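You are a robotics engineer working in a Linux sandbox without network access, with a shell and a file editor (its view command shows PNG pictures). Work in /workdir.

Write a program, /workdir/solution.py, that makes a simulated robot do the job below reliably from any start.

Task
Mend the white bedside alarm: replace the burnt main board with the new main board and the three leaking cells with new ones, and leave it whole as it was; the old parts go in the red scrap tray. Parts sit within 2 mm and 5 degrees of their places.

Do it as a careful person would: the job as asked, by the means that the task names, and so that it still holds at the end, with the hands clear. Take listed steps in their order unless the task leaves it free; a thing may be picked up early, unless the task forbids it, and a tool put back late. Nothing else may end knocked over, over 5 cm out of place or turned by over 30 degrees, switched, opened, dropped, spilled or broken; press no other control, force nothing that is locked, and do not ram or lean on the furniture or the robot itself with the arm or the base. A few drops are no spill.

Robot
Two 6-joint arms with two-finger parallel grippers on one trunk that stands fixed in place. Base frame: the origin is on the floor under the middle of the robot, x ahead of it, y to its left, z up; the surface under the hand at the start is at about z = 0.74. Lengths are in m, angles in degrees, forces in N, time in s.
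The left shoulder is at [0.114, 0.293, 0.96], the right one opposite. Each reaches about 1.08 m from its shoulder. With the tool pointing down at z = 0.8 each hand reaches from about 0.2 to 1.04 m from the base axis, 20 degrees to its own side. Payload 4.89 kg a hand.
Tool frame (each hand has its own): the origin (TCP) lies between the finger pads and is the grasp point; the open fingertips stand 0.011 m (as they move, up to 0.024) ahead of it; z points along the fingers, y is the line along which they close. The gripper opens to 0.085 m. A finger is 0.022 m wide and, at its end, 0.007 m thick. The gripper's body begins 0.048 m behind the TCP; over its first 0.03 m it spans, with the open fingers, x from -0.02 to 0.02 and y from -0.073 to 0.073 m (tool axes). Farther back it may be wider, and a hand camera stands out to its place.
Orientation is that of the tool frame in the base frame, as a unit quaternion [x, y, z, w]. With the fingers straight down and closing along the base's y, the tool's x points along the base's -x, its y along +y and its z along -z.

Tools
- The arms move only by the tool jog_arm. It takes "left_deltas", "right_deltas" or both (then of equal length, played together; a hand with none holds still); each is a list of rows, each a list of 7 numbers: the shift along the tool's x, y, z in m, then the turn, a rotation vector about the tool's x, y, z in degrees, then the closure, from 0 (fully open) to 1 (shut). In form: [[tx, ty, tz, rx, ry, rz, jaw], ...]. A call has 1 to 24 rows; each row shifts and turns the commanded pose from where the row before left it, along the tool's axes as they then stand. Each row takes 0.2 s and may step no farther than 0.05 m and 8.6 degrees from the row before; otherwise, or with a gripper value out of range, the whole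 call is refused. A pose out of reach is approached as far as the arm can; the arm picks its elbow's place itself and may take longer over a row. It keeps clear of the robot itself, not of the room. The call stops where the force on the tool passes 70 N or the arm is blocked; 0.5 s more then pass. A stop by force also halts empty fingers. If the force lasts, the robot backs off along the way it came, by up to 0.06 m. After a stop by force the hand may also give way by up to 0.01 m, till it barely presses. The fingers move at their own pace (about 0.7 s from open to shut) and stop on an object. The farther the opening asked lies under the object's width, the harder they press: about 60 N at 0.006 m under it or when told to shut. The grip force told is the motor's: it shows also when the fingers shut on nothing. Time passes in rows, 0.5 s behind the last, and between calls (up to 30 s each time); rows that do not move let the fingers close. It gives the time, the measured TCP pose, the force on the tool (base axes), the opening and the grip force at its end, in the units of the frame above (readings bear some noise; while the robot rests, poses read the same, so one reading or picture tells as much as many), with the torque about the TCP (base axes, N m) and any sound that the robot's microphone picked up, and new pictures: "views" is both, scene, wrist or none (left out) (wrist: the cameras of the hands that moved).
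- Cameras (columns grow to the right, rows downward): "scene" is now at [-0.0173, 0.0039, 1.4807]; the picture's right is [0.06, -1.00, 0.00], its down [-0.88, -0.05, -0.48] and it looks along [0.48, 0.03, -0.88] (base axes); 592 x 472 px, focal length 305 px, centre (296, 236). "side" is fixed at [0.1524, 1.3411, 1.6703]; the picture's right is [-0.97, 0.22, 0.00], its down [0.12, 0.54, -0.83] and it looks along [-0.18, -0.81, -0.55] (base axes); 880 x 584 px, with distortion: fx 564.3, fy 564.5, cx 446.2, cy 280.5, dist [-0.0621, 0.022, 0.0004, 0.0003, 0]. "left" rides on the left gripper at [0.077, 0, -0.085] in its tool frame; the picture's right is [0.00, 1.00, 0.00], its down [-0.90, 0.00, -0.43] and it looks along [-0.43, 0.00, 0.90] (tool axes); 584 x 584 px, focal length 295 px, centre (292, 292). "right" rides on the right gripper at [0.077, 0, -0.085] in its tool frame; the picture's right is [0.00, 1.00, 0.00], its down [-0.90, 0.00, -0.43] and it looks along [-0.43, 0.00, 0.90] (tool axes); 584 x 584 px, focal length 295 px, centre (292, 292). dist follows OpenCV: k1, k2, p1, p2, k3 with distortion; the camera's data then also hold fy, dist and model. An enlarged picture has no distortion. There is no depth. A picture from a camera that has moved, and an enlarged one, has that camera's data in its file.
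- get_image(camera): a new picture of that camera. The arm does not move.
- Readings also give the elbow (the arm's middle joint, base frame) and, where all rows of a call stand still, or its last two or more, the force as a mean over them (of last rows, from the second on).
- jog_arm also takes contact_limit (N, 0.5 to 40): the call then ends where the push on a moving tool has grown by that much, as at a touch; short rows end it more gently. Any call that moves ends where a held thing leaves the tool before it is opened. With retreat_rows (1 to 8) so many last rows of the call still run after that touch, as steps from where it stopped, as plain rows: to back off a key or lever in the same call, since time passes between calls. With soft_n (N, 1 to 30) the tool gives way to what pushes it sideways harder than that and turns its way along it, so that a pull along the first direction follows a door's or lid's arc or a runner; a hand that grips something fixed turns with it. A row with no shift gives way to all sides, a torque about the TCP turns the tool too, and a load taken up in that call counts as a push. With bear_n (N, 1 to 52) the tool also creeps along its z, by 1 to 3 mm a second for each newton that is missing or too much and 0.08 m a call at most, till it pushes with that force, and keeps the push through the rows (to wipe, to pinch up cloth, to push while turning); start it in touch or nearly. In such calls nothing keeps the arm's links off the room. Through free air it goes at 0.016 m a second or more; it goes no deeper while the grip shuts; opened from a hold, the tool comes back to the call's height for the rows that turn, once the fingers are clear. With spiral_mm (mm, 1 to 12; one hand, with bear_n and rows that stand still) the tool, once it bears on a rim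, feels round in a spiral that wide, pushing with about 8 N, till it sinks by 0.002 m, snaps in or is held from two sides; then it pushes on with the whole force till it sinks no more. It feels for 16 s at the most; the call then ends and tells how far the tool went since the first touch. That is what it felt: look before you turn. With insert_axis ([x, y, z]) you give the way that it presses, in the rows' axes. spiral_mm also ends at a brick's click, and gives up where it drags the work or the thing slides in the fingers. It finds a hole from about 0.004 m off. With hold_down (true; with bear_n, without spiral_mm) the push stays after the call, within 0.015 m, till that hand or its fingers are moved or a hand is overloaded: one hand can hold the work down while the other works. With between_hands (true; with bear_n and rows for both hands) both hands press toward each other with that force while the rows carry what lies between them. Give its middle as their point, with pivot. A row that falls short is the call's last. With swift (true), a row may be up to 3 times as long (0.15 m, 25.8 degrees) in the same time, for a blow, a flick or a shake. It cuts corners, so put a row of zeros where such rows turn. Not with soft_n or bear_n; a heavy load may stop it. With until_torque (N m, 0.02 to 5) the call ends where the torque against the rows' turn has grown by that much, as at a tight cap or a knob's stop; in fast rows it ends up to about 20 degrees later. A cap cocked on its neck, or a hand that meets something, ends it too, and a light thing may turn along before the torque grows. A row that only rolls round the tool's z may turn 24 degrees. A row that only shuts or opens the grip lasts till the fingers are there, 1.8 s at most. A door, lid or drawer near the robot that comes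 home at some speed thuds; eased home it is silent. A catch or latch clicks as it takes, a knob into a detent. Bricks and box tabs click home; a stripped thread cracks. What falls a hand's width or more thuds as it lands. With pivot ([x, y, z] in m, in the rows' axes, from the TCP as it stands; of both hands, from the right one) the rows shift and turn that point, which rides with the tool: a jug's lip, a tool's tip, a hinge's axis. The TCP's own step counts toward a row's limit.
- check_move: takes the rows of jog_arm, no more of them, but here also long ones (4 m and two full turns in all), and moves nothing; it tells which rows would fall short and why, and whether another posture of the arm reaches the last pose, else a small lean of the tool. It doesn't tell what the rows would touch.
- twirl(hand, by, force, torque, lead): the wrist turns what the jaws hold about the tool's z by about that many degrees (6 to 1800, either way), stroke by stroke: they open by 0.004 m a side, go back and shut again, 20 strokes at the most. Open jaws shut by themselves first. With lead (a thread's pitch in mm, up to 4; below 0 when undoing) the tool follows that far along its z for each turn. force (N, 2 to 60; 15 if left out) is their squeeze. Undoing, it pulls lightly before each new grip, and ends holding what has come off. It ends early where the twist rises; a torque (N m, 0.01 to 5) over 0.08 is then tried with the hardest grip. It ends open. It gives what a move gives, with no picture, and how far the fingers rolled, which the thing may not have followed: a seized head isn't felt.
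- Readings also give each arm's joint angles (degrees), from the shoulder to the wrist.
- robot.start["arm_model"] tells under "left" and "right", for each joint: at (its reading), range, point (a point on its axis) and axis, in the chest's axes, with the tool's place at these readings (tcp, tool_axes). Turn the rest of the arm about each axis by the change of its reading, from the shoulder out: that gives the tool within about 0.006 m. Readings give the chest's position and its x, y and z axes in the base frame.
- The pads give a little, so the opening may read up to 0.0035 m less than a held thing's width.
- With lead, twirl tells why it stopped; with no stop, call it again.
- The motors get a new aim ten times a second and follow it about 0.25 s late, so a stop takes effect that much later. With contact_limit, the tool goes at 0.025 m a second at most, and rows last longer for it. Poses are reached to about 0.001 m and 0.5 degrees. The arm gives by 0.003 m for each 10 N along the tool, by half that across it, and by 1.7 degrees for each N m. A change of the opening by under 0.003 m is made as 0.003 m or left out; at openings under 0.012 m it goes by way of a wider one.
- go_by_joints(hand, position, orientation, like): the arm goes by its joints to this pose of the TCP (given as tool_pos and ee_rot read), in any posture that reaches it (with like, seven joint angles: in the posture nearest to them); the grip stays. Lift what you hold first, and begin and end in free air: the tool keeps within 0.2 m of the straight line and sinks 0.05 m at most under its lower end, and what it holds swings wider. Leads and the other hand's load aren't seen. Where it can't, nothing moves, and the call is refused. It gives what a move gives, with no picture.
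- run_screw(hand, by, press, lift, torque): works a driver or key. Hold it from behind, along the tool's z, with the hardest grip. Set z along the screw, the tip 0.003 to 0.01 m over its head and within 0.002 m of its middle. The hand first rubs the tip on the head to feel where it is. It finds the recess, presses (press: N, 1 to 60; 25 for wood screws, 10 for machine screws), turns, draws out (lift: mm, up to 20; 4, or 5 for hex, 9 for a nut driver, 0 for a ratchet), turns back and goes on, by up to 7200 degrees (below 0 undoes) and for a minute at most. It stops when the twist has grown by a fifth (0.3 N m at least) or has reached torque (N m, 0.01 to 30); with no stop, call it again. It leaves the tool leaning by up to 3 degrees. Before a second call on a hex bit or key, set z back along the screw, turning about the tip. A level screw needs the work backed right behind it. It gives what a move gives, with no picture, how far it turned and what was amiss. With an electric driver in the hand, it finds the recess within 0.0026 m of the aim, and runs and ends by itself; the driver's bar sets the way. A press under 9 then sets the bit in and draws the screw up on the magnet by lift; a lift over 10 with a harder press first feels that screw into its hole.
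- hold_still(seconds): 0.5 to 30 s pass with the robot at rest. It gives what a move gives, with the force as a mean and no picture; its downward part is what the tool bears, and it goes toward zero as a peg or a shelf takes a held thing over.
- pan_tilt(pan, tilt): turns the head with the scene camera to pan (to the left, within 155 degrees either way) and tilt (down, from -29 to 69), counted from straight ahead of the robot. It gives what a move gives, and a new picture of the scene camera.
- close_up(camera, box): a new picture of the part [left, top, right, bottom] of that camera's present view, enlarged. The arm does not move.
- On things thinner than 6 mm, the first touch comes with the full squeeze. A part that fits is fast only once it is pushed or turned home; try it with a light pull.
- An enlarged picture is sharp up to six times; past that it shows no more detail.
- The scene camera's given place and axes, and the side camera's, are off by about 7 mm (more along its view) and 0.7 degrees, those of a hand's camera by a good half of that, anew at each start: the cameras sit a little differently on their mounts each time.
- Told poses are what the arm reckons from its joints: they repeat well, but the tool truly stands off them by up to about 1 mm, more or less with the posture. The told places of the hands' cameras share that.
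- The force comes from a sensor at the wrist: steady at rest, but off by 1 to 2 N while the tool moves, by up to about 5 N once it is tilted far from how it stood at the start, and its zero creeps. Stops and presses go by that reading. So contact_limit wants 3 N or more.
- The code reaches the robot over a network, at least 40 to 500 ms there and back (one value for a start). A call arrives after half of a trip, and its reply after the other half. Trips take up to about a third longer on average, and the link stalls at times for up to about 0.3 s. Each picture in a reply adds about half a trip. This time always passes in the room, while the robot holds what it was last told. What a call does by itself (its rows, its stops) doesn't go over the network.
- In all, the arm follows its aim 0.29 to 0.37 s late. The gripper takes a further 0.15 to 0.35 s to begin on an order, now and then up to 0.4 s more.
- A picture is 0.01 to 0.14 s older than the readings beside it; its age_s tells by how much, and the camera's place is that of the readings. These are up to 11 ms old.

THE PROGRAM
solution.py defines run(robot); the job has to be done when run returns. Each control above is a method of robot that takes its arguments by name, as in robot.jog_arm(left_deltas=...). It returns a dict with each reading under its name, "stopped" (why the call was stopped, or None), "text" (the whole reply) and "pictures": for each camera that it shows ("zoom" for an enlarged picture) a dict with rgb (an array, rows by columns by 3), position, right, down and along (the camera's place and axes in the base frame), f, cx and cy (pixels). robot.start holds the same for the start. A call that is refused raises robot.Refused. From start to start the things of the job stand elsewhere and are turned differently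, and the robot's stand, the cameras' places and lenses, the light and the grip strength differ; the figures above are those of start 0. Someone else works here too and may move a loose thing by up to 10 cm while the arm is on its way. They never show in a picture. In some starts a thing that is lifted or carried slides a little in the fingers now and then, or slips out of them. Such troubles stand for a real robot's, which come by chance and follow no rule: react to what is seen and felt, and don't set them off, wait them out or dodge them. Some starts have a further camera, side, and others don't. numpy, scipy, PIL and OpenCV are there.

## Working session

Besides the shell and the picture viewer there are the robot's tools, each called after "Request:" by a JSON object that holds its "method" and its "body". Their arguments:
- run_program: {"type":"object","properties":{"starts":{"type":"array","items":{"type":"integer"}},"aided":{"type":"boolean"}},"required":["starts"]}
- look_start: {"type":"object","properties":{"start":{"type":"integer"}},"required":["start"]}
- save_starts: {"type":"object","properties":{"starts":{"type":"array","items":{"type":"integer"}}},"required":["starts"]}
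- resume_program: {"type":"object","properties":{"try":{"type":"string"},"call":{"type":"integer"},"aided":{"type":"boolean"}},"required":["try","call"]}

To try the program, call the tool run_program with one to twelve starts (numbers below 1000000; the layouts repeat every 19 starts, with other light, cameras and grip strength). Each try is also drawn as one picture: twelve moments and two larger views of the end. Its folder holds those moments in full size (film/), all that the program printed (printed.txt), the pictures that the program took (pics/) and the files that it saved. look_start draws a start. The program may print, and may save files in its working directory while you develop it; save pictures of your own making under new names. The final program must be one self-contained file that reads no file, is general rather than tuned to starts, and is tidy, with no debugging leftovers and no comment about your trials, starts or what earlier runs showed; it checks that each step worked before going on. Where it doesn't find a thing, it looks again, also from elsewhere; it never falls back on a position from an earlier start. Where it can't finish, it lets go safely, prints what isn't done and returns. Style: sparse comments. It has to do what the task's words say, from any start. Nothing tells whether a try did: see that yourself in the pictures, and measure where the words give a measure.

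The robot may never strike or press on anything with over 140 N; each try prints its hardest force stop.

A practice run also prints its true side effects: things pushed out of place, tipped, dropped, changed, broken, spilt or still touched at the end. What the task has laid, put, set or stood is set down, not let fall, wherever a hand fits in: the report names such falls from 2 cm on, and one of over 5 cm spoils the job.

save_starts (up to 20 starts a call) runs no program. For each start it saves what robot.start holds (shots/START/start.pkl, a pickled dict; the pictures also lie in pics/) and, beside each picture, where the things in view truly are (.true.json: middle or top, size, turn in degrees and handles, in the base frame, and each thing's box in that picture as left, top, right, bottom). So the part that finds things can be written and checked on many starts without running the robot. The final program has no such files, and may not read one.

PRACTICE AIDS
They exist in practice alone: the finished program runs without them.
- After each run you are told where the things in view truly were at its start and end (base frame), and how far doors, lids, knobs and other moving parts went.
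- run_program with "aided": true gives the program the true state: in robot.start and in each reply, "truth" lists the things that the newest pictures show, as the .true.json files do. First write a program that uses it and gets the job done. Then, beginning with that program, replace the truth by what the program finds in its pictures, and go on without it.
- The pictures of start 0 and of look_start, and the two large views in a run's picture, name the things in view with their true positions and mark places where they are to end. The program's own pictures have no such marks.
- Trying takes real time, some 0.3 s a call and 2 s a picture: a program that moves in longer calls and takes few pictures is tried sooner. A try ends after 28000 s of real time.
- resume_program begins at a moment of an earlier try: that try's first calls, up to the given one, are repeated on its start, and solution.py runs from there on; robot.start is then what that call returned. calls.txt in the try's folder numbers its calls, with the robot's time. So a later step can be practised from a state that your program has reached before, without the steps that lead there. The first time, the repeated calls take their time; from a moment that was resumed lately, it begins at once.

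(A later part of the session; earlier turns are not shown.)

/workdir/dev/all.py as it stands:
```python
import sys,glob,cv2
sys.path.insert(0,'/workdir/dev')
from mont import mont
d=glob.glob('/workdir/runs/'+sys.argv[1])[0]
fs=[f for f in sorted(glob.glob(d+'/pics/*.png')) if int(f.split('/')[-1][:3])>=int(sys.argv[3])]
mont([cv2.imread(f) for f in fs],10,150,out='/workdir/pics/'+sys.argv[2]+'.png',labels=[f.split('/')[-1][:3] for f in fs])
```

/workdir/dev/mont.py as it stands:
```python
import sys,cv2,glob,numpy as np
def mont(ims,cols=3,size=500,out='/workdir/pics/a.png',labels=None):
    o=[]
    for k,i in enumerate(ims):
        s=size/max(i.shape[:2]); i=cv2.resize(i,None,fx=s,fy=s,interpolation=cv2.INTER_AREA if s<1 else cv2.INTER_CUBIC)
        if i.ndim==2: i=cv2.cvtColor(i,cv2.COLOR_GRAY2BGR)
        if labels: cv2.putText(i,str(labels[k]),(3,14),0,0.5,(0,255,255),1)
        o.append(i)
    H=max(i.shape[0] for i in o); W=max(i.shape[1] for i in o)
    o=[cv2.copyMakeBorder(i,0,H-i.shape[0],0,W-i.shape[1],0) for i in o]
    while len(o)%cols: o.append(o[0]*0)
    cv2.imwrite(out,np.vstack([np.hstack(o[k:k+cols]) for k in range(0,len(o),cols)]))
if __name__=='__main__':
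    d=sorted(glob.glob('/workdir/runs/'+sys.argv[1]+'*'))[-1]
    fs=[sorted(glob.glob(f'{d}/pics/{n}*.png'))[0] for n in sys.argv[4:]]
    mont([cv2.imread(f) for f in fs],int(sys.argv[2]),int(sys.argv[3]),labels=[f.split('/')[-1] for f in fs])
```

Request:
{"method": "run_program", "body": {"starts": [193,178,212,164,231,197,250,183,269,216,288,202]}}

```text
start 193: the program ran to its end; ended at 688 s after 387 calls; force stops 0; side effects: none; picture: runs/057_start193/film.png
truly, at the start (base frame, m): clock front case middle [0.451, 0.073, 0.759], turned -128.0 degrees; new main board middle [0.426, -0.076, 0.764], turned -96.0 degrees; clock back shell middle [0.45, 0.075, 0.775], turned -128.0 degrees; new cell middle [0.41, -0.17, 0.756], turned 8.0 degrees; new cell middle [0.351, -0.183, 0.756], turned 17.0 degrees; new cell middle [0.431, -0.235, 0.756], turned -114.0 degrees; battery bay lid middle [0.441, 0.064, 0.785], turned -128.0 degrees; red scrap tray top [0.568, -0.157, 0.755], turned -96.0 degrees; scrap tray middle [0.568, -0.157, 0.764], turned -96.0 degrees; folded grey t-shirt middle [0.714, -0.491, 0.769], turned -89.0 degrees; folded grey t-shirt middle [0.731, -0.486, 0.749], turned -91.0 degrees; teal t-shirt middle [0.644, 0.587, 0.776], its own corners (two of the hem, then the upper outer ends) [[0.589, 0.542, 0.741], [0.626, 0.658, 0.741], [0.567, 0.587, 0.744], [0.668, 0.507, 0.741]], the middle of its top edge [0.603, 0.507, 0.762], 14% lying open; banana plug middle [0.504, -0.552, 0.746], turned 0.0 degrees; leaflet middle [0.852, 0.146, 0.873], turned -88.0 degrees; banana plug middle [0.466, -0.552, 0.746], turned 0.0 degrees; banana plug middle [0.424, -0.552, 0.746], turned 0.0 degrees
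truly, at the end (base frame, m): clock front case middle [0.46, 0.077, 0.759], turned -128.0 degrees; new main board middle [0.472, 0.095, 0.767], turned -128.0 degrees; clock back shell middle [0.458, 0.078, 0.775], turned -128.0 degrees; new cell middle [0.435, 0.048, 0.784], turned -128.0 degrees; new cell middle [0.45, 0.067, 0.784], turned -128.0 degrees; new cell middle [0.464, 0.086, 0.785], turned -128.0 degrees; battery bay lid middle [0.45, 0.067, 0.785], turned -128.0 degrees; burnt main board middle [0.564, -0.202, 0.76], turned 174.0 degrees; leaking cell middle [0.568, -0.153, 0.76], turned -96.0 degrees; leaking cell middle [0.571, -0.125, 0.76], turned -95.0 degrees; leaking cell middle [0.574, -0.102, 0.76], turned -97.0 degrees; red scrap tray top [0.568, -0.157, 0.755], turned -96.0 degrees; banana plug middle [0.424, 0.698, 0.746], turned 180.0 degrees; banana plug middle [0.386, 0.698, 0.746], turned -180.0 degrees; banana plug middle [0.466, 0.698, 0.746], turned 180.0 degrees; banana plug middle [0.344, 0.698, 0.746], turned 180.0 degrees
The clock is mended.

start 178: the program ran to its end; ended at 744 s after 409 calls; force stops 0; side effects: none; picture: runs/057_start178/film.png
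truly, at the start (base frame, m): clock front case middle [0.463, 0.172, 0.759], turned -72.0 degrees; new main board middle [0.34, -0.017, 0.764], turned -90.0 degrees; clock back shell middle [0.462, 0.171, 0.775], turned -72.0 degrees; new cell middle [0.245, -0.086, 0.745], turned 1.0 degrees; new cell middle [0.25, -0.037, 0.754], turned 102.0 degrees; new cell middle [0.268, -0.254, 0.745], turned -174.0 degrees; battery bay lid middle [0.466, 0.158, 0.785], turned -72.0 degrees; red scrap tray top [0.496, -0.037, 0.755], turned -86.0 degrees; teal t-shirt middle [0.594, 0.637, 0.776], its own corners (two of the hem, then the upper outer ends) [[0.539, 0.592, 0.741], [0.576, 0.708, 0.741], [0.517, 0.637, 0.744], [0.618, 0.557, 0.741]], the middle of its top edge [0.553, 0.557, 0.762], 14% lying open; scrap tray middle [0.496, -0.037, 0.764], turned -86.0 degrees; banana plug middle [0.454, 0.748, 0.746], turned 180.0 degrees; project board middle [0.415, 0.123, 0.75], turned -90.0 degrees; banana plug middle [0.416, 0.748, 0.746], turned 180.0 degrees; leaflet middle [0.791, 0.172, 0.873], turned -100.0 degrees; banana plug middle [0.374, 0.748, 0.746], turned 180.0 degrees; banana plug middle [0.336, 0.748, 0.746], turned -180.0 degrees
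truly, at the end (base frame, m): clock front case middle [0.467, 0.177, 0.759], turned -71.0 degrees; new main board middle [0.458, 0.197, 0.767], turned -71.0 degrees; clock back shell middle [0.466, 0.177, 0.775], turned -71.0 degrees; new cell middle [0.47, 0.163, 0.785], turned -71.0 degrees; new cell middle [0.462, 0.186, 0.784], turned -71.0 degrees; new cell middle [0.478, 0.141, 0.784], turned -71.0 degrees; battery bay lid middle [0.47, 0.163, 0.785], turned -71.0 degrees; burnt main board middle [0.5, -0.084, 0.76], turned 3.0 degrees; leaking cell middle [0.496, -0.03, 0.76], turned 94.0 degrees; leaking cell middle [0.493, 0.007, 0.76], turned -86.0 degrees; leaking cell middle [0.494, 0.017, 0.76], turned 94.0 degrees; red scrap tray top [0.496, -0.037, 0.755], turned -86.0 degrees; teal t-shirt middle [0.594, 0.637, 0.776], its own corners (two of the hem, then the upper outer ends) [[0.539, 0.592, 0.741], [0.576, 0.708, 0.741], [0.517, 0.637, 0.744], [0.618, 0.557, 0.741]], the middle of its top edge [0.553, 0.557, 0.762], 14% lying open; banana plug middle [0.416, 0.748, 0.746], turned 180.0 degrees; banana plug middle [0.454, 0.748, 0.746], turned 180.0 degrees; banana plug middle [0.374, 0.748, 0.746], turned 180.0 degrees
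The clock is mended.

start 212: the program ran to its end; ended at 960 s after 465 calls; force stops 0; side effects: none; picture: runs/057_start212/film.png
truly, at the start (base frame, m): clock front case middle [0.451, 0.073, 0.759], turned -128.0 degrees; new main board middle [0.426, -0.076, 0.764], turned -96.0 degrees; clock back shell middle [0.45, 0.075, 0.775], turned -128.0 degrees; new cell middle [0.41, -0.17, 0.756], turned 8.0 degrees; new cell middle [0.351, -0.183, 0.756], turned 17.0 degrees; new cell middle [0.431, -0.235, 0.756], turned -114.0 degrees; battery bay lid middle [0.441, 0.064, 0.785], turned -128.0 degrees; red scrap tray top [0.568, -0.157, 0.755], turned -96.0 degrees; scrap tray middle [0.568, -0.157, 0.764], turned -96.0 degrees; project board middle [0.515, 0.055, 0.75], turned -96.0 degrees; leaflet middle [0.852, 0.146, 0.873], turned -88.0 degrees; folded grey t-shirt middle [0.714, -0.491, 0.769], turned -89.0 degrees; folded grey t-shirt middle [0.731, -0.486, 0.749], turned -91.0 degrees
truly, at the end (base frame, m): clock front case middle [0.463, 0.075, 0.759], turned -128.0 degrees; new main board middle [0.475, 0.094, 0.767], turned -128.0 degrees; clock back shell middle [0.461, 0.076, 0.775], turned -127.0 degrees; new cell middle [0.438, 0.046, 0.784], turned -128.0 degrees; new cell middle [0.467, 0.084, 0.784], turned -128.0 degrees; new cell middle [0.453, 0.065, 0.785], turned -127.0 degrees; battery bay lid middle [0.453, 0.065, 0.785], turned -127.0 degrees; burnt main board middle [0.562, -0.204, 0.76], turned 173.0 degrees; leaking cell middle [0.572, -0.151, 0.76], turned -95.0 degrees; leaking cell middle [0.574, -0.126, 0.76], turned -96.0 degrees; leaking cell middle [0.577, -0.1, 0.76], turned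 -96.0 degrees; red scrap tray top [0.57, -0.158, 0.755], turned -96.0 degrees; banana plug middle [0.424, 0.698, 0.746], turned 180.0 degrees; banana plug middle [0.386, 0.698, 0.746], turned -180.0 degrees; banana plug middle [0.466, 0.698, 0.746], turned 180.0 degrees; banana plug middle [0.344, 0.698, 0.746], turned 180.0 degrees
The clock is mended.

start 164: the program ran to its end; ended at 634 s after 367 calls; force stops 0; side effects: none; picture: runs/057_start164/film.png
truly, at the start (base frame, m): clock front case middle [0.387, 0.168, 0.759], turned -134.0 degrees; new main board middle [0.344, -0.054, 0.764], turned -91.0 degrees; clock back shell middle [0.386, 0.169, 0.775], turned -134.0 degrees; new cell middle [0.268, -0.058, 0.756], turned -54.0 degrees; new cell middle [0.248, -0.226, 0.753], turned 87.0 degrees; new cell middle [0.315, -0.243, 0.753], turned 16.0 degrees; battery bay lid middle [0.376, 0.159, 0.785], turned -134.0 degrees; red scrap tray top [0.496, -0.045, 0.755], turned 139.0 degrees; scrap tray middle [0.496, -0.045, 0.764], turned 139.0 degrees; project board middle [0.422, 0.084, 0.75], turned -91.0 degrees; teal t-shirt middle [0.594, 0.587, 0.776], its own corners (two of the hem, then the upper outer ends) [[0.539, 0.542, 0.741], [0.576, 0.658, 0.741], [0.517, 0.587, 0.744], [0.618, 0.507, 0.741]], the middle of its top edge [0.553, 0.507, 0.762], 14% lying open; leaflet middle [0.745, 0.201, 0.873], turned -89.0 degrees; banana plug middle [0.454, 0.698, 0.746], turned 180.0 degrees; banana plug middle [0.416, 0.698, 0.746], turned 180.0 degrees; banana plug middle [0.374, 0.698, 0.746], turned 180.0 degrees; banana plug middle [0.336, 0.698, 0.746], turned -180.0 degrees
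truly, at the end (base frame, m): clock front case middle [0.39, 0.172, 0.759], turned -134.0 degrees; new main board middle [0.404, 0.189, 0.767], turned -134.0 degrees; clock back shell middle [0.388, 0.173, 0.775], turned -134.0 degrees; new cell middle [0.379, 0.163, 0.784], turned -134.0 degrees; new cell middle [0.362, 0.146, 0.784], turned -134.0 degrees; new cell middle [0.396, 0.18, 0.784], turned -134.0 degrees; battery bay lid middle [0.379, 0.163, 0.785], turned -135.0 degrees; burnt main board middle [0.46, -0.014, 0.76], turned -131.0 degrees; leaking cell middle [0.498, -0.046, 0.76], turned -40.0 degrees; leaking cell middle [0.519, -0.063, 0.76], turned -41.0 degrees; leaking cell middle [0.538, -0.081, 0.76], turned -41.0 degrees; red scrap tray top [0.496, -0.045, 0.755], turned 139.0 degrees; teal t-shirt middle [0.594, 0.587, 0.776], its own corners (two of the hem, then the upper outer ends) [[0.539, 0.542, 0.741], [0.576, 0.658, 0.741], [0.517, 0.587, 0.744], [0.618, 0.507, 0.741]], the middle of its top edge [0.553, 0.507, 0.762], 14% lying open; banana plug middle [0.416, 0.698, 0.746], turned 180.0 degrees; banana plug middle [0.454, 0.698, 0.746], turned 180.0 degrees; banana plug middle [0.374, 0.698, 0.746], turned 180.0 degrees
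The clock is mended.

start 231: the program ran to its end; ended at 1305 s after 669 calls; force stops 0; side effects: none; picture: runs/057_start231/film.png
truly, at the start (base frame, m): clock front case middle [0.451, 0.074, 0.759], turned -128.0 degrees; new main board middle [0.426, -0.076, 0.764], turned -96.0 degrees; clock back shell middle [0.45, 0.075, 0.775], turned -128.0 degrees; new cell middle [0.411, -0.17, 0.756], turned 8.0 degrees; new cell middle [0.351, -0.183, 0.756], turned 17.0 degrees; new cell middle [0.431, -0.235, 0.756], turned -114.0 degrees; battery bay lid middle [0.441, 0.064, 0.785], turned -128.0 degrees; red scrap tray top [0.568, -0.157, 0.755], turned -96.0 degrees; scrap tray middle [0.568, -0.157, 0.764], turned -96.0 degrees; folded grey t-shirt middle [0.714, -0.491, 0.769], turned -89.0 degrees; folded grey t-shirt middle [0.731, -0.486, 0.749], turned -91.0 degrees; project board middle [0.515, 0.055, 0.75], turned -96.0 degrees; banana plug middle [0.504, -0.551, 0.746], turned 0.0 degrees; teal t-shirt middle [0.643, 0.587, 0.776], its own corners (two of the hem, then the upper outer ends) [[0.588, 0.542, 0.741], [0.626, 0.658, 0.741], [0.567, 0.587, 0.744], [0.668, 0.507, 0.741]], the middle of its top edge [0.603, 0.507, 0.762], 14% lying open; leaflet middle [0.852, 0.147, 0.873], turned -88.0 degrees
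truly, at the end (base frame, m): clock front case middle [0.456, 0.075, 0.759], turned -126.0 degrees; new main board middle [0.467, 0.094, 0.767], turned -126.0 degrees; clock back shell middle [0.454, 0.076, 0.775], turned -126.0 degrees; new cell middle [0.446, 0.065, 0.784], turned -126.0 degrees; new cell middle [0.432, 0.046, 0.784], turned -126.0 degrees; new cell middle [0.46, 0.085, 0.784], turned -126.0 degrees; battery bay lid middle [0.446, 0.065, 0.785], turned -126.0 degrees; burnt main board middle [0.569, -0.206, 0.76], turned 174.0 degrees; leaking cell middle [0.571, -0.154, 0.76], turned -95.0 degrees; leaking cell middle [0.574, -0.123, 0.76], turned -95.0 degrees; leaking cell middle [0.577, -0.102, 0.76], turned -95.0 degrees; red scrap tray top [0.57, -0.159, 0.755], turned -96.0 degrees; banana plug middle [0.424, 0.698, 0.746], turned -180.0 degrees; banana plug middle [0.386, 0.698, 0.746], turned -180.0 degrees; banana plug middle [0.466, 0.698, 0.746], turned -180.0 degrees; banana plug middle [0.344, 0.698, 0.746], turned -180.0 degrees
Trouble in the step "fit new cell 2": the new cell 2 cannot be gripped.
The clock is mended.

start 197: the program ran to its end; ended at 817 s after 404 calls; force stops 0; side effects: none; picture: runs/057_start197/film.png
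truly, at the start (base frame, m): clock front case middle [0.463, 0.172, 0.759], turned -72.0 degrees; new main board middle [0.34, -0.017, 0.764], turned -90.0 degrees; clock back shell middle [0.462, 0.171, 0.775], turned -72.0 degrees; new cell middle [0.245, -0.086, 0.745], turned 1.0 degrees; new cell middle [0.25, -0.037, 0.754], turned 102.0 degrees; new cell middle [0.268, -0.254, 0.745], turned -174.0 degrees; battery bay lid middle [0.466, 0.158, 0.785], turned -72.0 degrees; red scrap tray top [0.496, -0.037, 0.755], turned -86.0 degrees; scrap tray middle [0.496, -0.037, 0.764], turned -86.0 degrees; project board middle [0.415, 0.123, 0.75], turned -90.0 degrees; leaflet middle [0.791, 0.172, 0.873], turned -100.0 degrees; teal t-shirt middle [0.594, 0.637, 0.776], its own corners (two of the hem, then the upper outer ends) [[0.539, 0.592, 0.741], [0.576, 0.708, 0.741], [0.517, 0.637, 0.744], [0.618, 0.557, 0.741]], the middle of its top edge [0.553, 0.557, 0.762], 14% lying open
truly, at the end (base frame, m): clock front case middle [0.468, 0.179, 0.759], turned -72.0 degrees; new main board middle [0.46, 0.199, 0.767], turned -72.0 degrees; clock back shell middle [0.467, 0.178, 0.775], turned -72.0 degrees; new cell middle [0.464, 0.188, 0.784], turned -72.0 degrees; new cell middle [0.471, 0.165, 0.785], turned -72.0 degrees; new cell middle [0.478, 0.142, 0.785], turned -72.0 degrees; battery bay lid middle [0.471, 0.165, 0.785], turned -72.0 degrees; burnt main board middle [0.494, 0.008, 0.76], turned 3.0 degrees; leaking cell middle [0.493, -0.046, 0.76], turned 95.0 degrees; leaking cell middle [0.498, -0.067, 0.76], turned 93.0 degrees; leaking cell middle [0.5, -0.095, 0.76], turned 94.0 degrees; red scrap tray top [0.496, -0.037, 0.755], turned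 -86.0 degrees; teal t-shirt middle [0.594, 0.637, 0.776], its own corners (two of the hem, then the upper outer ends) [[0.539, 0.592, 0.741], [0.576, 0.708, 0.741], [0.517, 0.637, 0.744], [0.618, 0.557, 0.741]], the middle of its top edge [0.553, 0.557, 0.762], 14% lying open; banana plug middle [0.416, 0.748, 0.746], turned 180.0 degrees; banana plug middle [0.454, 0.748, 0.746], turned 180.0 degrees; banana plug middle [0.416, -0.502, 0.746], turned 0.0 degrees
The clock is mended.

start 250: the program ran to its end; ended at 817 s after 485 calls; force stops 0; side effects: none; picture: runs/057_start250/film.png
truly, at the start (base frame, m): clock front case middle [0.451, 0.073, 0.759], turned -128.0 degrees; new main board middle [0.426, -0.076, 0.764], turned -96.0 degrees; clock back shell middle [0.45, 0.075, 0.775], turned -128.0 degrees; new cell middle [0.41, -0.17, 0.756], turned 8.0 degrees; new cell middle [0.351, -0.183, 0.756], turned 17.0 degrees; new cell middle [0.431, -0.235, 0.756], turned -114.0 degrees; battery bay lid middle [0.441, 0.064, 0.785], turned -128.0 degrees; red scrap tray top [0.568, -0.157, 0.755], turned -96.0 degrees; scrap tray middle [0.568, -0.157, 0.764], turned -96.0 degrees; folded grey t-shirt middle [0.714, -0.491, 0.769], turned -89.0 degrees; folded grey t-shirt middle [0.731, -0.486, 0.749], turned -91.0 degrees; banana plug middle [0.504, -0.552, 0.746], turned 0.0 degrees; leaflet middle [0.852, 0.146, 0.873], turned -88.0 degrees; banana plug middle [0.466, -0.552, 0.746], turned 0.0 degrees; project board middle [0.515, 0.055, 0.75], turned -96.0 degrees; banana plug middle [0.424, -0.552, 0.746], turned 0.0 degrees
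truly, at the end (base frame, m): clock front case middle [0.455, 0.074, 0.759], turned -126.0 degrees; new main board middle [0.467, 0.093, 0.767], turned -126.0 degrees; clock back shell middle [0.454, 0.075, 0.775], turned -126.0 degrees; new cell middle [0.446, 0.063, 0.784], turned -127.0 degrees; new cell middle [0.431, 0.044, 0.785], turned -126.0 degrees; new cell middle [0.46, 0.083, 0.785], turned -126.0 degrees; battery bay lid middle [0.446, 0.063, 0.785], turned -126.0 degrees; burnt main board middle [0.565, -0.202, 0.76], turned 174.0 degrees; leaking cell middle [0.57, -0.153, 0.76], turned -96.0 degrees; leaking cell middle [0.573, -0.127, 0.76], turned -97.0 degrees; leaking cell middle [0.576, -0.101, 0.76], turned -95.0 degrees; red scrap tray top [0.569, -0.158, 0.755], turned -96.0 degrees; banana plug middle [0.424, 0.698, 0.746], turned 180.0 degrees; banana plug middle [0.386, 0.698, 0.746], turned -180.0 degrees; banana plug middle [0.466, 0.698, 0.746], turned 180.0 degrees; banana plug middle [0.344, 0.698, 0.746], turned 180.0 degrees
The clock is mended.

start 183: the program ran to its end; ended at 678 s after 396 calls; force stops 0; side effects: none; picture: runs/057_start183/film.png
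truly, at the start (base frame, m): clock front case middle [0.387, 0.168, 0.759], turned -134.0 degrees; new main board middle [0.344, -0.054, 0.764], turned -91.0 degrees; clock back shell middle [0.386, 0.169, 0.775], turned -134.0 degrees; new cell middle [0.268, -0.058, 0.756], turned -54.0 degrees; new cell middle [0.248, -0.226, 0.753], turned 87.0 degrees; new cell middle [0.315, -0.243, 0.753], turned 16.0 degrees; battery bay lid middle [0.376, 0.159, 0.785], turned -134.0 degrees; red scrap tray top [0.496, -0.045, 0.755], turned 139.0 degrees; scrap tray middle [0.496, -0.045, 0.764], turned 139.0 degrees; project board middle [0.422, 0.084, 0.75], turned -91.0 degrees; leaflet middle [0.745, 0.201, 0.873], turned -89.0 degrees; teal t-shirt middle [0.594, 0.587, 0.776], its own corners (two of the hem, then the upper outer ends) [[0.539, 0.542, 0.741], [0.576, 0.658, 0.741], [0.517, 0.587, 0.744], [0.618, 0.507, 0.741]], the middle of its top edge [0.553, 0.507, 0.762], 14% lying open
truly, at the end (base frame, m): clock front case middle [0.393, 0.172, 0.759], turned -133.0 degrees; new main board middle [0.407, 0.189, 0.767], turned -133.0 degrees; clock back shell middle [0.392, 0.173, 0.775], turned -133.0 degrees; new cell middle [0.382, 0.163, 0.784], turned -132.0 degrees; new cell middle [0.366, 0.145, 0.784], turned -133.0 degrees; new cell middle [0.399, 0.181, 0.784], turned -133.0 degrees; battery bay lid middle [0.382, 0.163, 0.785], turned -133.0 degrees; burnt main board middle [0.531, -0.075, 0.76], turned -131.0 degrees; leaking cell middle [0.491, -0.041, 0.76], turned -41.0 degrees; leaking cell middle [0.47, -0.023, 0.76], turned -40.0 degrees; leaking cell middle [0.446, -0.001, 0.76], turned 139.0 degrees; red scrap tray top [0.496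, -0.045, 0.755], turned 139.0 degrees; teal t-shirt middle [0.594, 0.587, 0.776], its own corners (two of the hem, then the upper outer ends) [[0.539, 0.542, 0.741], [0.576, 0.658, 0.741], [0.517, 0.587, 0.744], [0.618, 0.507, 0.741]], the middle of its top edge [0.553, 0.507, 0.762], 14% lying open; banana plug middle [0.416, 0.698, 0.746], turned 180.0 degrees; banana plug middle [0.454, 0.698, 0.746], turned 180.0 degrees; banana plug middle [0.374, 0.698, 0.746], turned 180.0 degrees
The clock is mended.

start 269: the program ran to its end; ended at 396 s after 209 calls; force stops 0; side effects: none; picture: runs/057_start269/film.png
truly, at the start (base frame, m): clock front case middle [0.451, 0.073, 0.759], turned -128.0 degrees; new main board middle [0.426, -0.076, 0.764], turned -96.0 degrees; clock back shell middle [0.45, 0.075, 0.775], turned -128.0 degrees; new cell middle [0.41, -0.17, 0.756], turned 8.0 degrees; new cell middle [0.351, -0.183, 0.756], turned 17.0 degrees; new cell middle [0.431, -0.235, 0.756], turned -114.0 degrees; battery bay lid middle [0.441, 0.064, 0.785], turned -128.0 degrees; red scrap tray top [0.568, -0.157, 0.755], turned -96.0 degrees; scrap tray middle [0.568, -0.157, 0.764], turned -96.0 degrees; leaflet middle [0.852, 0.146, 0.873], turned -88.0 degrees; project board middle [0.515, 0.055, 0.75], turned -96.0 degrees; teal t-shirt middle [0.644, 0.587, 0.776], its own corners (two of the hem, then the upper outer ends) [[0.589, 0.542, 0.741], [0.626, 0.658, 0.741], [0.567, 0.587, 0.744], [0.668, 0.507, 0.741]], the middle of its top edge [0.603, 0.507, 0.762], 14% lying open
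truly, at the end (base frame, m): clock front case middle [0.476, -0.02, 0.759], turned -50.0 degrees; new main board middle [0.378, -0.027, 0.756], turned -132.0 degrees; clock back shell middle [0.474, -0.021, 0.775], turned -50.0 degrees; new cell middle [0.382, -0.153, 0.756], turned -1.0 degrees; new cell middle [0.334, -0.164, 0.756], turned 14.0 degrees; new cell middle [0.404, -0.221, 0.756], turned -117.0 degrees; battery bay lid middle [0.434, 0.291, 0.758], turned -130.0 degrees; leaking cell middle [0.468, -0.014, 0.784], turned -50.0 degrees; leaking cell middle [0.549, 0.017, 0.756], turned -38.0 degrees; leaking cell middle [0.676, -0.336, 0.754], turned -87.0 degrees; red scrap tray top [0.671, -0.26, 0.75], turned -88.0 degrees; banana plug middle [0.424, 0.698, 0.746], turned 180.0 degrees; banana plug middle [0.386, 0.698, 0.746], turned -180.0 degrees; banana plug middle [0.466, 0.698, 0.746], turned 180.0 degrees; banana plug middle [0.344, 0.698, 0.746], turned 180.0 degrees; banana plug middle [0.504, 0.698, 0.746], turned 180.0 degrees
Trouble in the step "scrap old cell 2": the scrap tray is not to be found.
Trouble in the step "scrap old cell 2": the scrap tray is not to be found.
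Trouble in the step "scrap old cell 2": the scrap tray is not to be found.
Not done: scrap old cell 2, scrap old cell 3, take off the back shell, scrap the burnt board, fit the new board, fit the back shell, fit new cell 1, fit new cell 2, fit new cell 3, fit the lid, check the clock, check the tray

start 216: the program ran to its end; ended at 834 s after 398 calls; force stops 0; side effects: none; picture: runs/057_start216/film.png
truly, at the start (base frame, m): clock front case middle [0.463, 0.172, 0.759], turned -72.0 degrees; new main board middle [0.34, -0.017, 0.764], turned -90.0 degrees; clock back shell middle [0.462, 0.171, 0.775], turned -72.0 degrees; new cell middle [0.245, -0.086, 0.745], turned 1.0 degrees; new cell middle [0.25, -0.037, 0.754], turned 102.0 degrees; new cell middle [0.268, -0.254, 0.745], turned -174.0 degrees; battery bay lid middle [0.466, 0.158, 0.785], turned -72.0 degrees; red scrap tray top [0.496, -0.037, 0.755], turned -86.0 degrees; scrap tray middle [0.496, -0.037, 0.764], turned -86.0 degrees; teal t-shirt middle [0.594, 0.637, 0.776], its own corners (two of the hem, then the upper outer ends) [[0.539, 0.592, 0.741], [0.576, 0.708, 0.741], [0.517, 0.637, 0.744], [0.618, 0.557, 0.741]], the middle of its top edge [0.553, 0.557, 0.762], 14% lying open; project board middle [0.415, 0.123, 0.75], turned -90.0 degrees; leaflet middle [0.791, 0.172, 0.873], turned -100.0 degrees; banana plug middle [0.454, 0.748, 0.746], turned 180.0 degrees; banana plug middle [0.416, 0.748, 0.746], turned 180.0 degrees; banana plug middle [0.374, 0.748, 0.746], turned 180.0 degrees; banana plug middle [0.336, 0.748, 0.746], turned -180.0 degrees
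truly, at the end (base frame, m): clock front case middle [0.468, 0.176, 0.759], turned -71.0 degrees; new main board middle [0.46, 0.197, 0.767], turned -71.0 degrees; clock back shell middle [0.467, 0.176, 0.775], turned -71.0 degrees; new cell middle [0.463, 0.185, 0.784], turned -71.0 degrees; new cell middle [0.471, 0.163, 0.784], turned -71.0 degrees; new cell middle [0.479, 0.14, 0.785], turned -71.0 degrees; battery bay lid middle [0.471, 0.163, 0.785], turned -71.0 degrees; burnt main board middle [0.5, -0.083, 0.76], turned 4.0 degrees; leaking cell middle [0.496, -0.036, 0.76], turned 95.0 degrees; leaking cell middle [0.494, -0.008, 0.76], turned 95.0 degrees; leaking cell middle [0.49, 0.019, 0.76], turned 95.0 degrees; red scrap tray top [0.496, -0.037, 0.755], turned -86.0 degrees; teal t-shirt middle [0.594, 0.637, 0.776], its own corners (two of the hem, then the upper outer ends) [[0.539, 0.592, 0.741], [0.576, 0.708, 0.741], [0.517, 0.637, 0.744], [0.618, 0.557, 0.741]], the middle of its top edge [0.553, 0.557, 0.762], 14% lying open; banana plug middle [0.416, 0.748, 0.746], turned 180.0 degrees; banana plug middle [0.416, -0.502, 0.746], turned 0.0 degrees; banana plug middle [0.454, 0.748, 0.746], turned 180.0 degrees
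The clock is mended.

start 288: the program ran to its end; ended at 740 s after 389 calls; force stops 0; side effects: none; picture: runs/057_start288/film.png
truly, at the start (base frame, m): clock front case middle [0.451, 0.073, 0.759], turned -128.0 degrees; new main board middle [0.426, -0.076, 0.764], turned -96.0 degrees; clock back shell middle [0.45, 0.075, 0.775], turned -128.0 degrees; new cell middle [0.41, -0.17, 0.756], turned 8.0 degrees; new cell middle [0.351, -0.183, 0.756], turned 17.0 degrees; new cell middle [0.431, -0.235, 0.756], turned -114.0 degrees; battery bay lid middle [0.441, 0.064, 0.785], turned -128.0 degrees; red scrap tray top [0.568, -0.157, 0.755], turned -96.0 degrees; scrap tray middle [0.568, -0.157, 0.764], turned -96.0 degrees; project board middle [0.515, 0.055, 0.75], turned -96.0 degrees; folded grey t-shirt middle [0.714, -0.491, 0.769], turned -89.0 degrees; teal t-shirt middle [0.644, 0.587, 0.776], its own corners (two of the hem, then the upper outer ends) [[0.589, 0.542, 0.741], [0.626, 0.658, 0.741], [0.567, 0.587, 0.744], [0.668, 0.507, 0.741]], the middle of its top edge [0.603, 0.507, 0.762], 14% lying open; folded grey t-shirt middle [0.731, -0.486, 0.749], turned -91.0 degrees; leaflet middle [0.852, 0.146, 0.873], turned -88.0 degrees; banana plug middle [0.504, -0.552, 0.746], turned 0.0 degrees
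truly, at the end (base frame, m): clock front case middle [0.455, 0.077, 0.759], turned -128.0 degrees; new main board middle [0.467, 0.096, 0.767], turned -127.0 degrees; clock back shell middle [0.454, 0.079, 0.775], turned -127.0 degrees; new cell middle [0.445, 0.067, 0.785], turned -128.0 degrees; new cell middle [0.431, 0.048, 0.785], turned -128.0 degrees; new cell middle [0.46, 0.087, 0.784], turned -127.0 degrees; battery bay lid middle [0.445, 0.067, 0.785], turned -127.0 degrees; burnt main board middle [0.563, -0.205, 0.76], turned 173.0 degrees; leaking cell middle [0.569, -0.151, 0.76], turned -96.0 degrees; leaking cell middle [0.572, -0.126, 0.76], turned -96.0 degrees; leaking cell middle [0.575, -0.101, 0.76], turned -96.0 degrees; red scrap tray top [0.568, -0.158, 0.755], turned -96.0 degrees; banana plug middle [0.424, 0.698, 0.746], turned 180.0 degrees; banana plug middle [0.386, 0.698, 0.746], turned -180.0 degrees; banana plug middle [0.466, 0.698, 0.746], turned 180.0 degrees; banana plug middle [0.344, 0.698, 0.746], turned 180.0 degrees
The clock is mended.

start 202: the program ran to its end; ended at 746 s after 377 calls; force stops 0; side effects: none; picture: runs/057_start202/film.png
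truly, at the start (base frame, m): clock front case middle [0.387, 0.168, 0.759], turned -134.0 degrees; new main board middle [0.344, -0.054, 0.764], turned -91.0 degrees; clock back shell middle [0.386, 0.169, 0.775], turned -134.0 degrees; new cell middle [0.268, -0.058, 0.756], turned -54.0 degrees; new cell middle [0.248, -0.226, 0.753], turned 87.0 degrees; new cell middle [0.315, -0.243, 0.753], turned 16.0 degrees; battery bay lid middle [0.376, 0.159, 0.785], turned -134.0 degrees; red scrap tray top [0.496, -0.044, 0.755], turned 139.0 degrees; scrap tray middle [0.496, -0.044, 0.764], turned 139.0 degrees; teal t-shirt middle [0.593, 0.587, 0.776], its own corners (two of the hem, then the upper outer ends) [[0.538, 0.542, 0.741], [0.576, 0.658, 0.741], [0.517, 0.587, 0.744], [0.618, 0.507, 0.741]], the middle of its top edge [0.553, 0.507, 0.762], 14% lying open; project board middle [0.422, 0.084, 0.75], turned -91.0 degrees; leaflet middle [0.745, 0.201, 0.873], turned -89.0 degrees; banana plug middle [0.454, 0.698, 0.746], turned -180.0 degrees; banana plug middle [0.416, 0.698, 0.746], turned -180.0 degrees; banana plug middle [0.374, 0.698, 0.746], turned -180.0 degrees; banana plug middle [0.336, 0.698, 0.746], turned -180.0 degrees
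truly, at the end (base frame, m): clock front case middle [0.395, 0.172, 0.759], turned -134.0 degrees; new main board middle [0.409, 0.189, 0.767], turned -134.0 degrees; clock back shell middle [0.394, 0.173, 0.775], turned -135.0 degrees; new cell middle [0.384, 0.163, 0.784], turned -135.0 degrees; battery bay lid middle [0.384, 0.163, 0.785], turned -135.0 degrees; burnt main board middle [0.53, -0.074, 0.76], turned -131.0 degrees; leaking cell middle [0.492, -0.042, 0.76], turned -41.0 degrees; leaking cell middle [0.475, -0.026, 0.76], turned -41.0 degrees; leaking cell middle [0.453, -0.006, 0.76], turned -41.0 degrees; red scrap tray top [0.496, -0.044, 0.755], turned 139.0 degrees; teal t-shirt middle [0.593, 0.587, 0.776], its own corners (two of the hem, then the upper outer ends) [[0.538, 0.542, 0.741], [0.576, 0.658, 0.741], [0.517, 0.587, 0.744], [0.618, 0.507, 0.741]], the middle of its top edge [0.553, 0.507, 0.762], 14% lying open; banana plug middle [0.416, 0.698, 0.746], turned -180.0 degrees; banana plug middle [0.454, 0.698, 0.746], turned -180.0 degrees; banana plug middle [0.374, 0.698, 0.746], turned -180.0 degrees; banana plug middle [0.336, 0.698, 0.746], turned -180.0 degrees; banana plug middle [0.294, 0.698, 0.746], turned -180.0 degrees
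The clock is mended.
```

```bash
cd /workdir; python3 dev/all.py 057_start269 a 4; awk '{printf "%s:%s:%s ", $1,$2,substr($4,1,3)}' runs/057_start269/calls.txt | cut -c1-2200
```

```text
1:2.2:jog 2:5.5:jog 3:6.8:pan 4:8.0:clo 5:8.4:clo 6:8.8:clo 7:12.5:jog 8:14.0:jog 9:14.2:get 10:25.8:jog 11:26.1:clo 12:29.0:jog 13:31.0:jog 14:33.6:jog 15:35.1:jog 16:36.6:jog 17:38.5:jog 18:41.8:jog 19:42.1:clo 20:45.5:jog 21:45.7:clo 22:47.9:jog 23:48.2:clo 24:51.6:jog 25:51.8:clo 26:56.4:jog 27:60.5:jog 28:60.7:get 29:62.9:jog 30:63.1:clo 31:66.0:jog 32:67.9:jog 33:70.4:jog 34:71.9:jog 35:73.5:jog 36:75.4:jog 37:78.8:jog 38:79.0:clo 39:82.4:jog 40:82.7:clo 41:84.8:jog 42:85.1:clo 43:88.5:jog 44:88.7:clo 45:93.2:jog 46:94.7:jog 47:100.6:jog 48:100.9:clo 49:105.7:jog 50:107.2:jog 51:108.7:jog 52:110.2:jog 53:111.7:jog 54:115.2:jog 55:115.4:clo 56:120.5:jog 57:121.9:jog 58:123.4:jog 59:125.7:jog 60:127.1:jog 61:128.6:jog 62:130.6:jog 63:132.6:jog 64:136.7:jog 65:140.8:jog 66:144.3:jog 67:145.8:jog 68:147.9:jog 69:149.4:jog 70:153.5:jog 71:157.8:jog 72:158.0:clo 73:160.0:jog 74:164.3:jog 75:166.0:jog 76:167.5:jog 77:169.0:jog 78:170.7:jog 79:174.6:jog 80:174.9:clo 81:179.7:jog 82:181.3:jog 83:183.6:jog 84:185.1:jog 85:187.8:jog 86:188.1:clo 87:190.2:jog 88:193.5:jog 89:195.0:jog 90:196.8:jog 91:198.4:jog 92:199.8:jog 93:201.3:jog 94:202.4:jog 95:204.9:jog 96:205.2:clo 97:209.9:jog 98:211.3:jog 99:213.7:jog 100:215.2:jog 101:216.5:hol 102:218.2:jog 103:219.7:jog 104:221.4:jog 105:222.9:jog 106:225.0:jog 107:229.3:jog 108:231.0:jog 109:231.2:clo 110:232.9:jog 111:233.2:clo 112:235.1:jog 113:235.3:clo 114:237.1:jog 115:239.6:jog 116:241.3:jog 117:242.8:jog 118:244.4:jog 119:244.8:clo 120:246.6:jog 121:246.9:clo 122:248.7:jog 123:252.1:jog 124:253.8:jog 125:255.2:jog 126:256.9:jog 127:257.2:clo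 128:259.0:jog 129:259.3:clo 130:261.1:jog 131:265.1:jog 132:266.6:jog 133:268.1:jog 134:269.6:jog 135:271.1:jog 136:272.6:jog 137:275.3:jog 138:275.6:clo 139:276.2:get 140:276.8:get 141:280.1:jog 142:280.3:clo 143:280.7:clo 144:281.1:clo 145:282.1:get 146:282.7:get 147:283.3:get 148:287.4:jog 149:289.1:jog 150:290.6:jog 151:293.7:jog 152:297.0:jog 153:298.5:jog 154:300.5:jog 155:302.0:jog 156:305.5:jog 157:306.6:jog 158:310.2:jog 159:310.5:clo 160:312.4:jog 161:312.7:clo 162:317.1:jog 163:318.6:jog 164:320.1:jog 165:322.0:jog 166:324.9:jog 167:325.1:clo 168:325.8:get 169:326.
```

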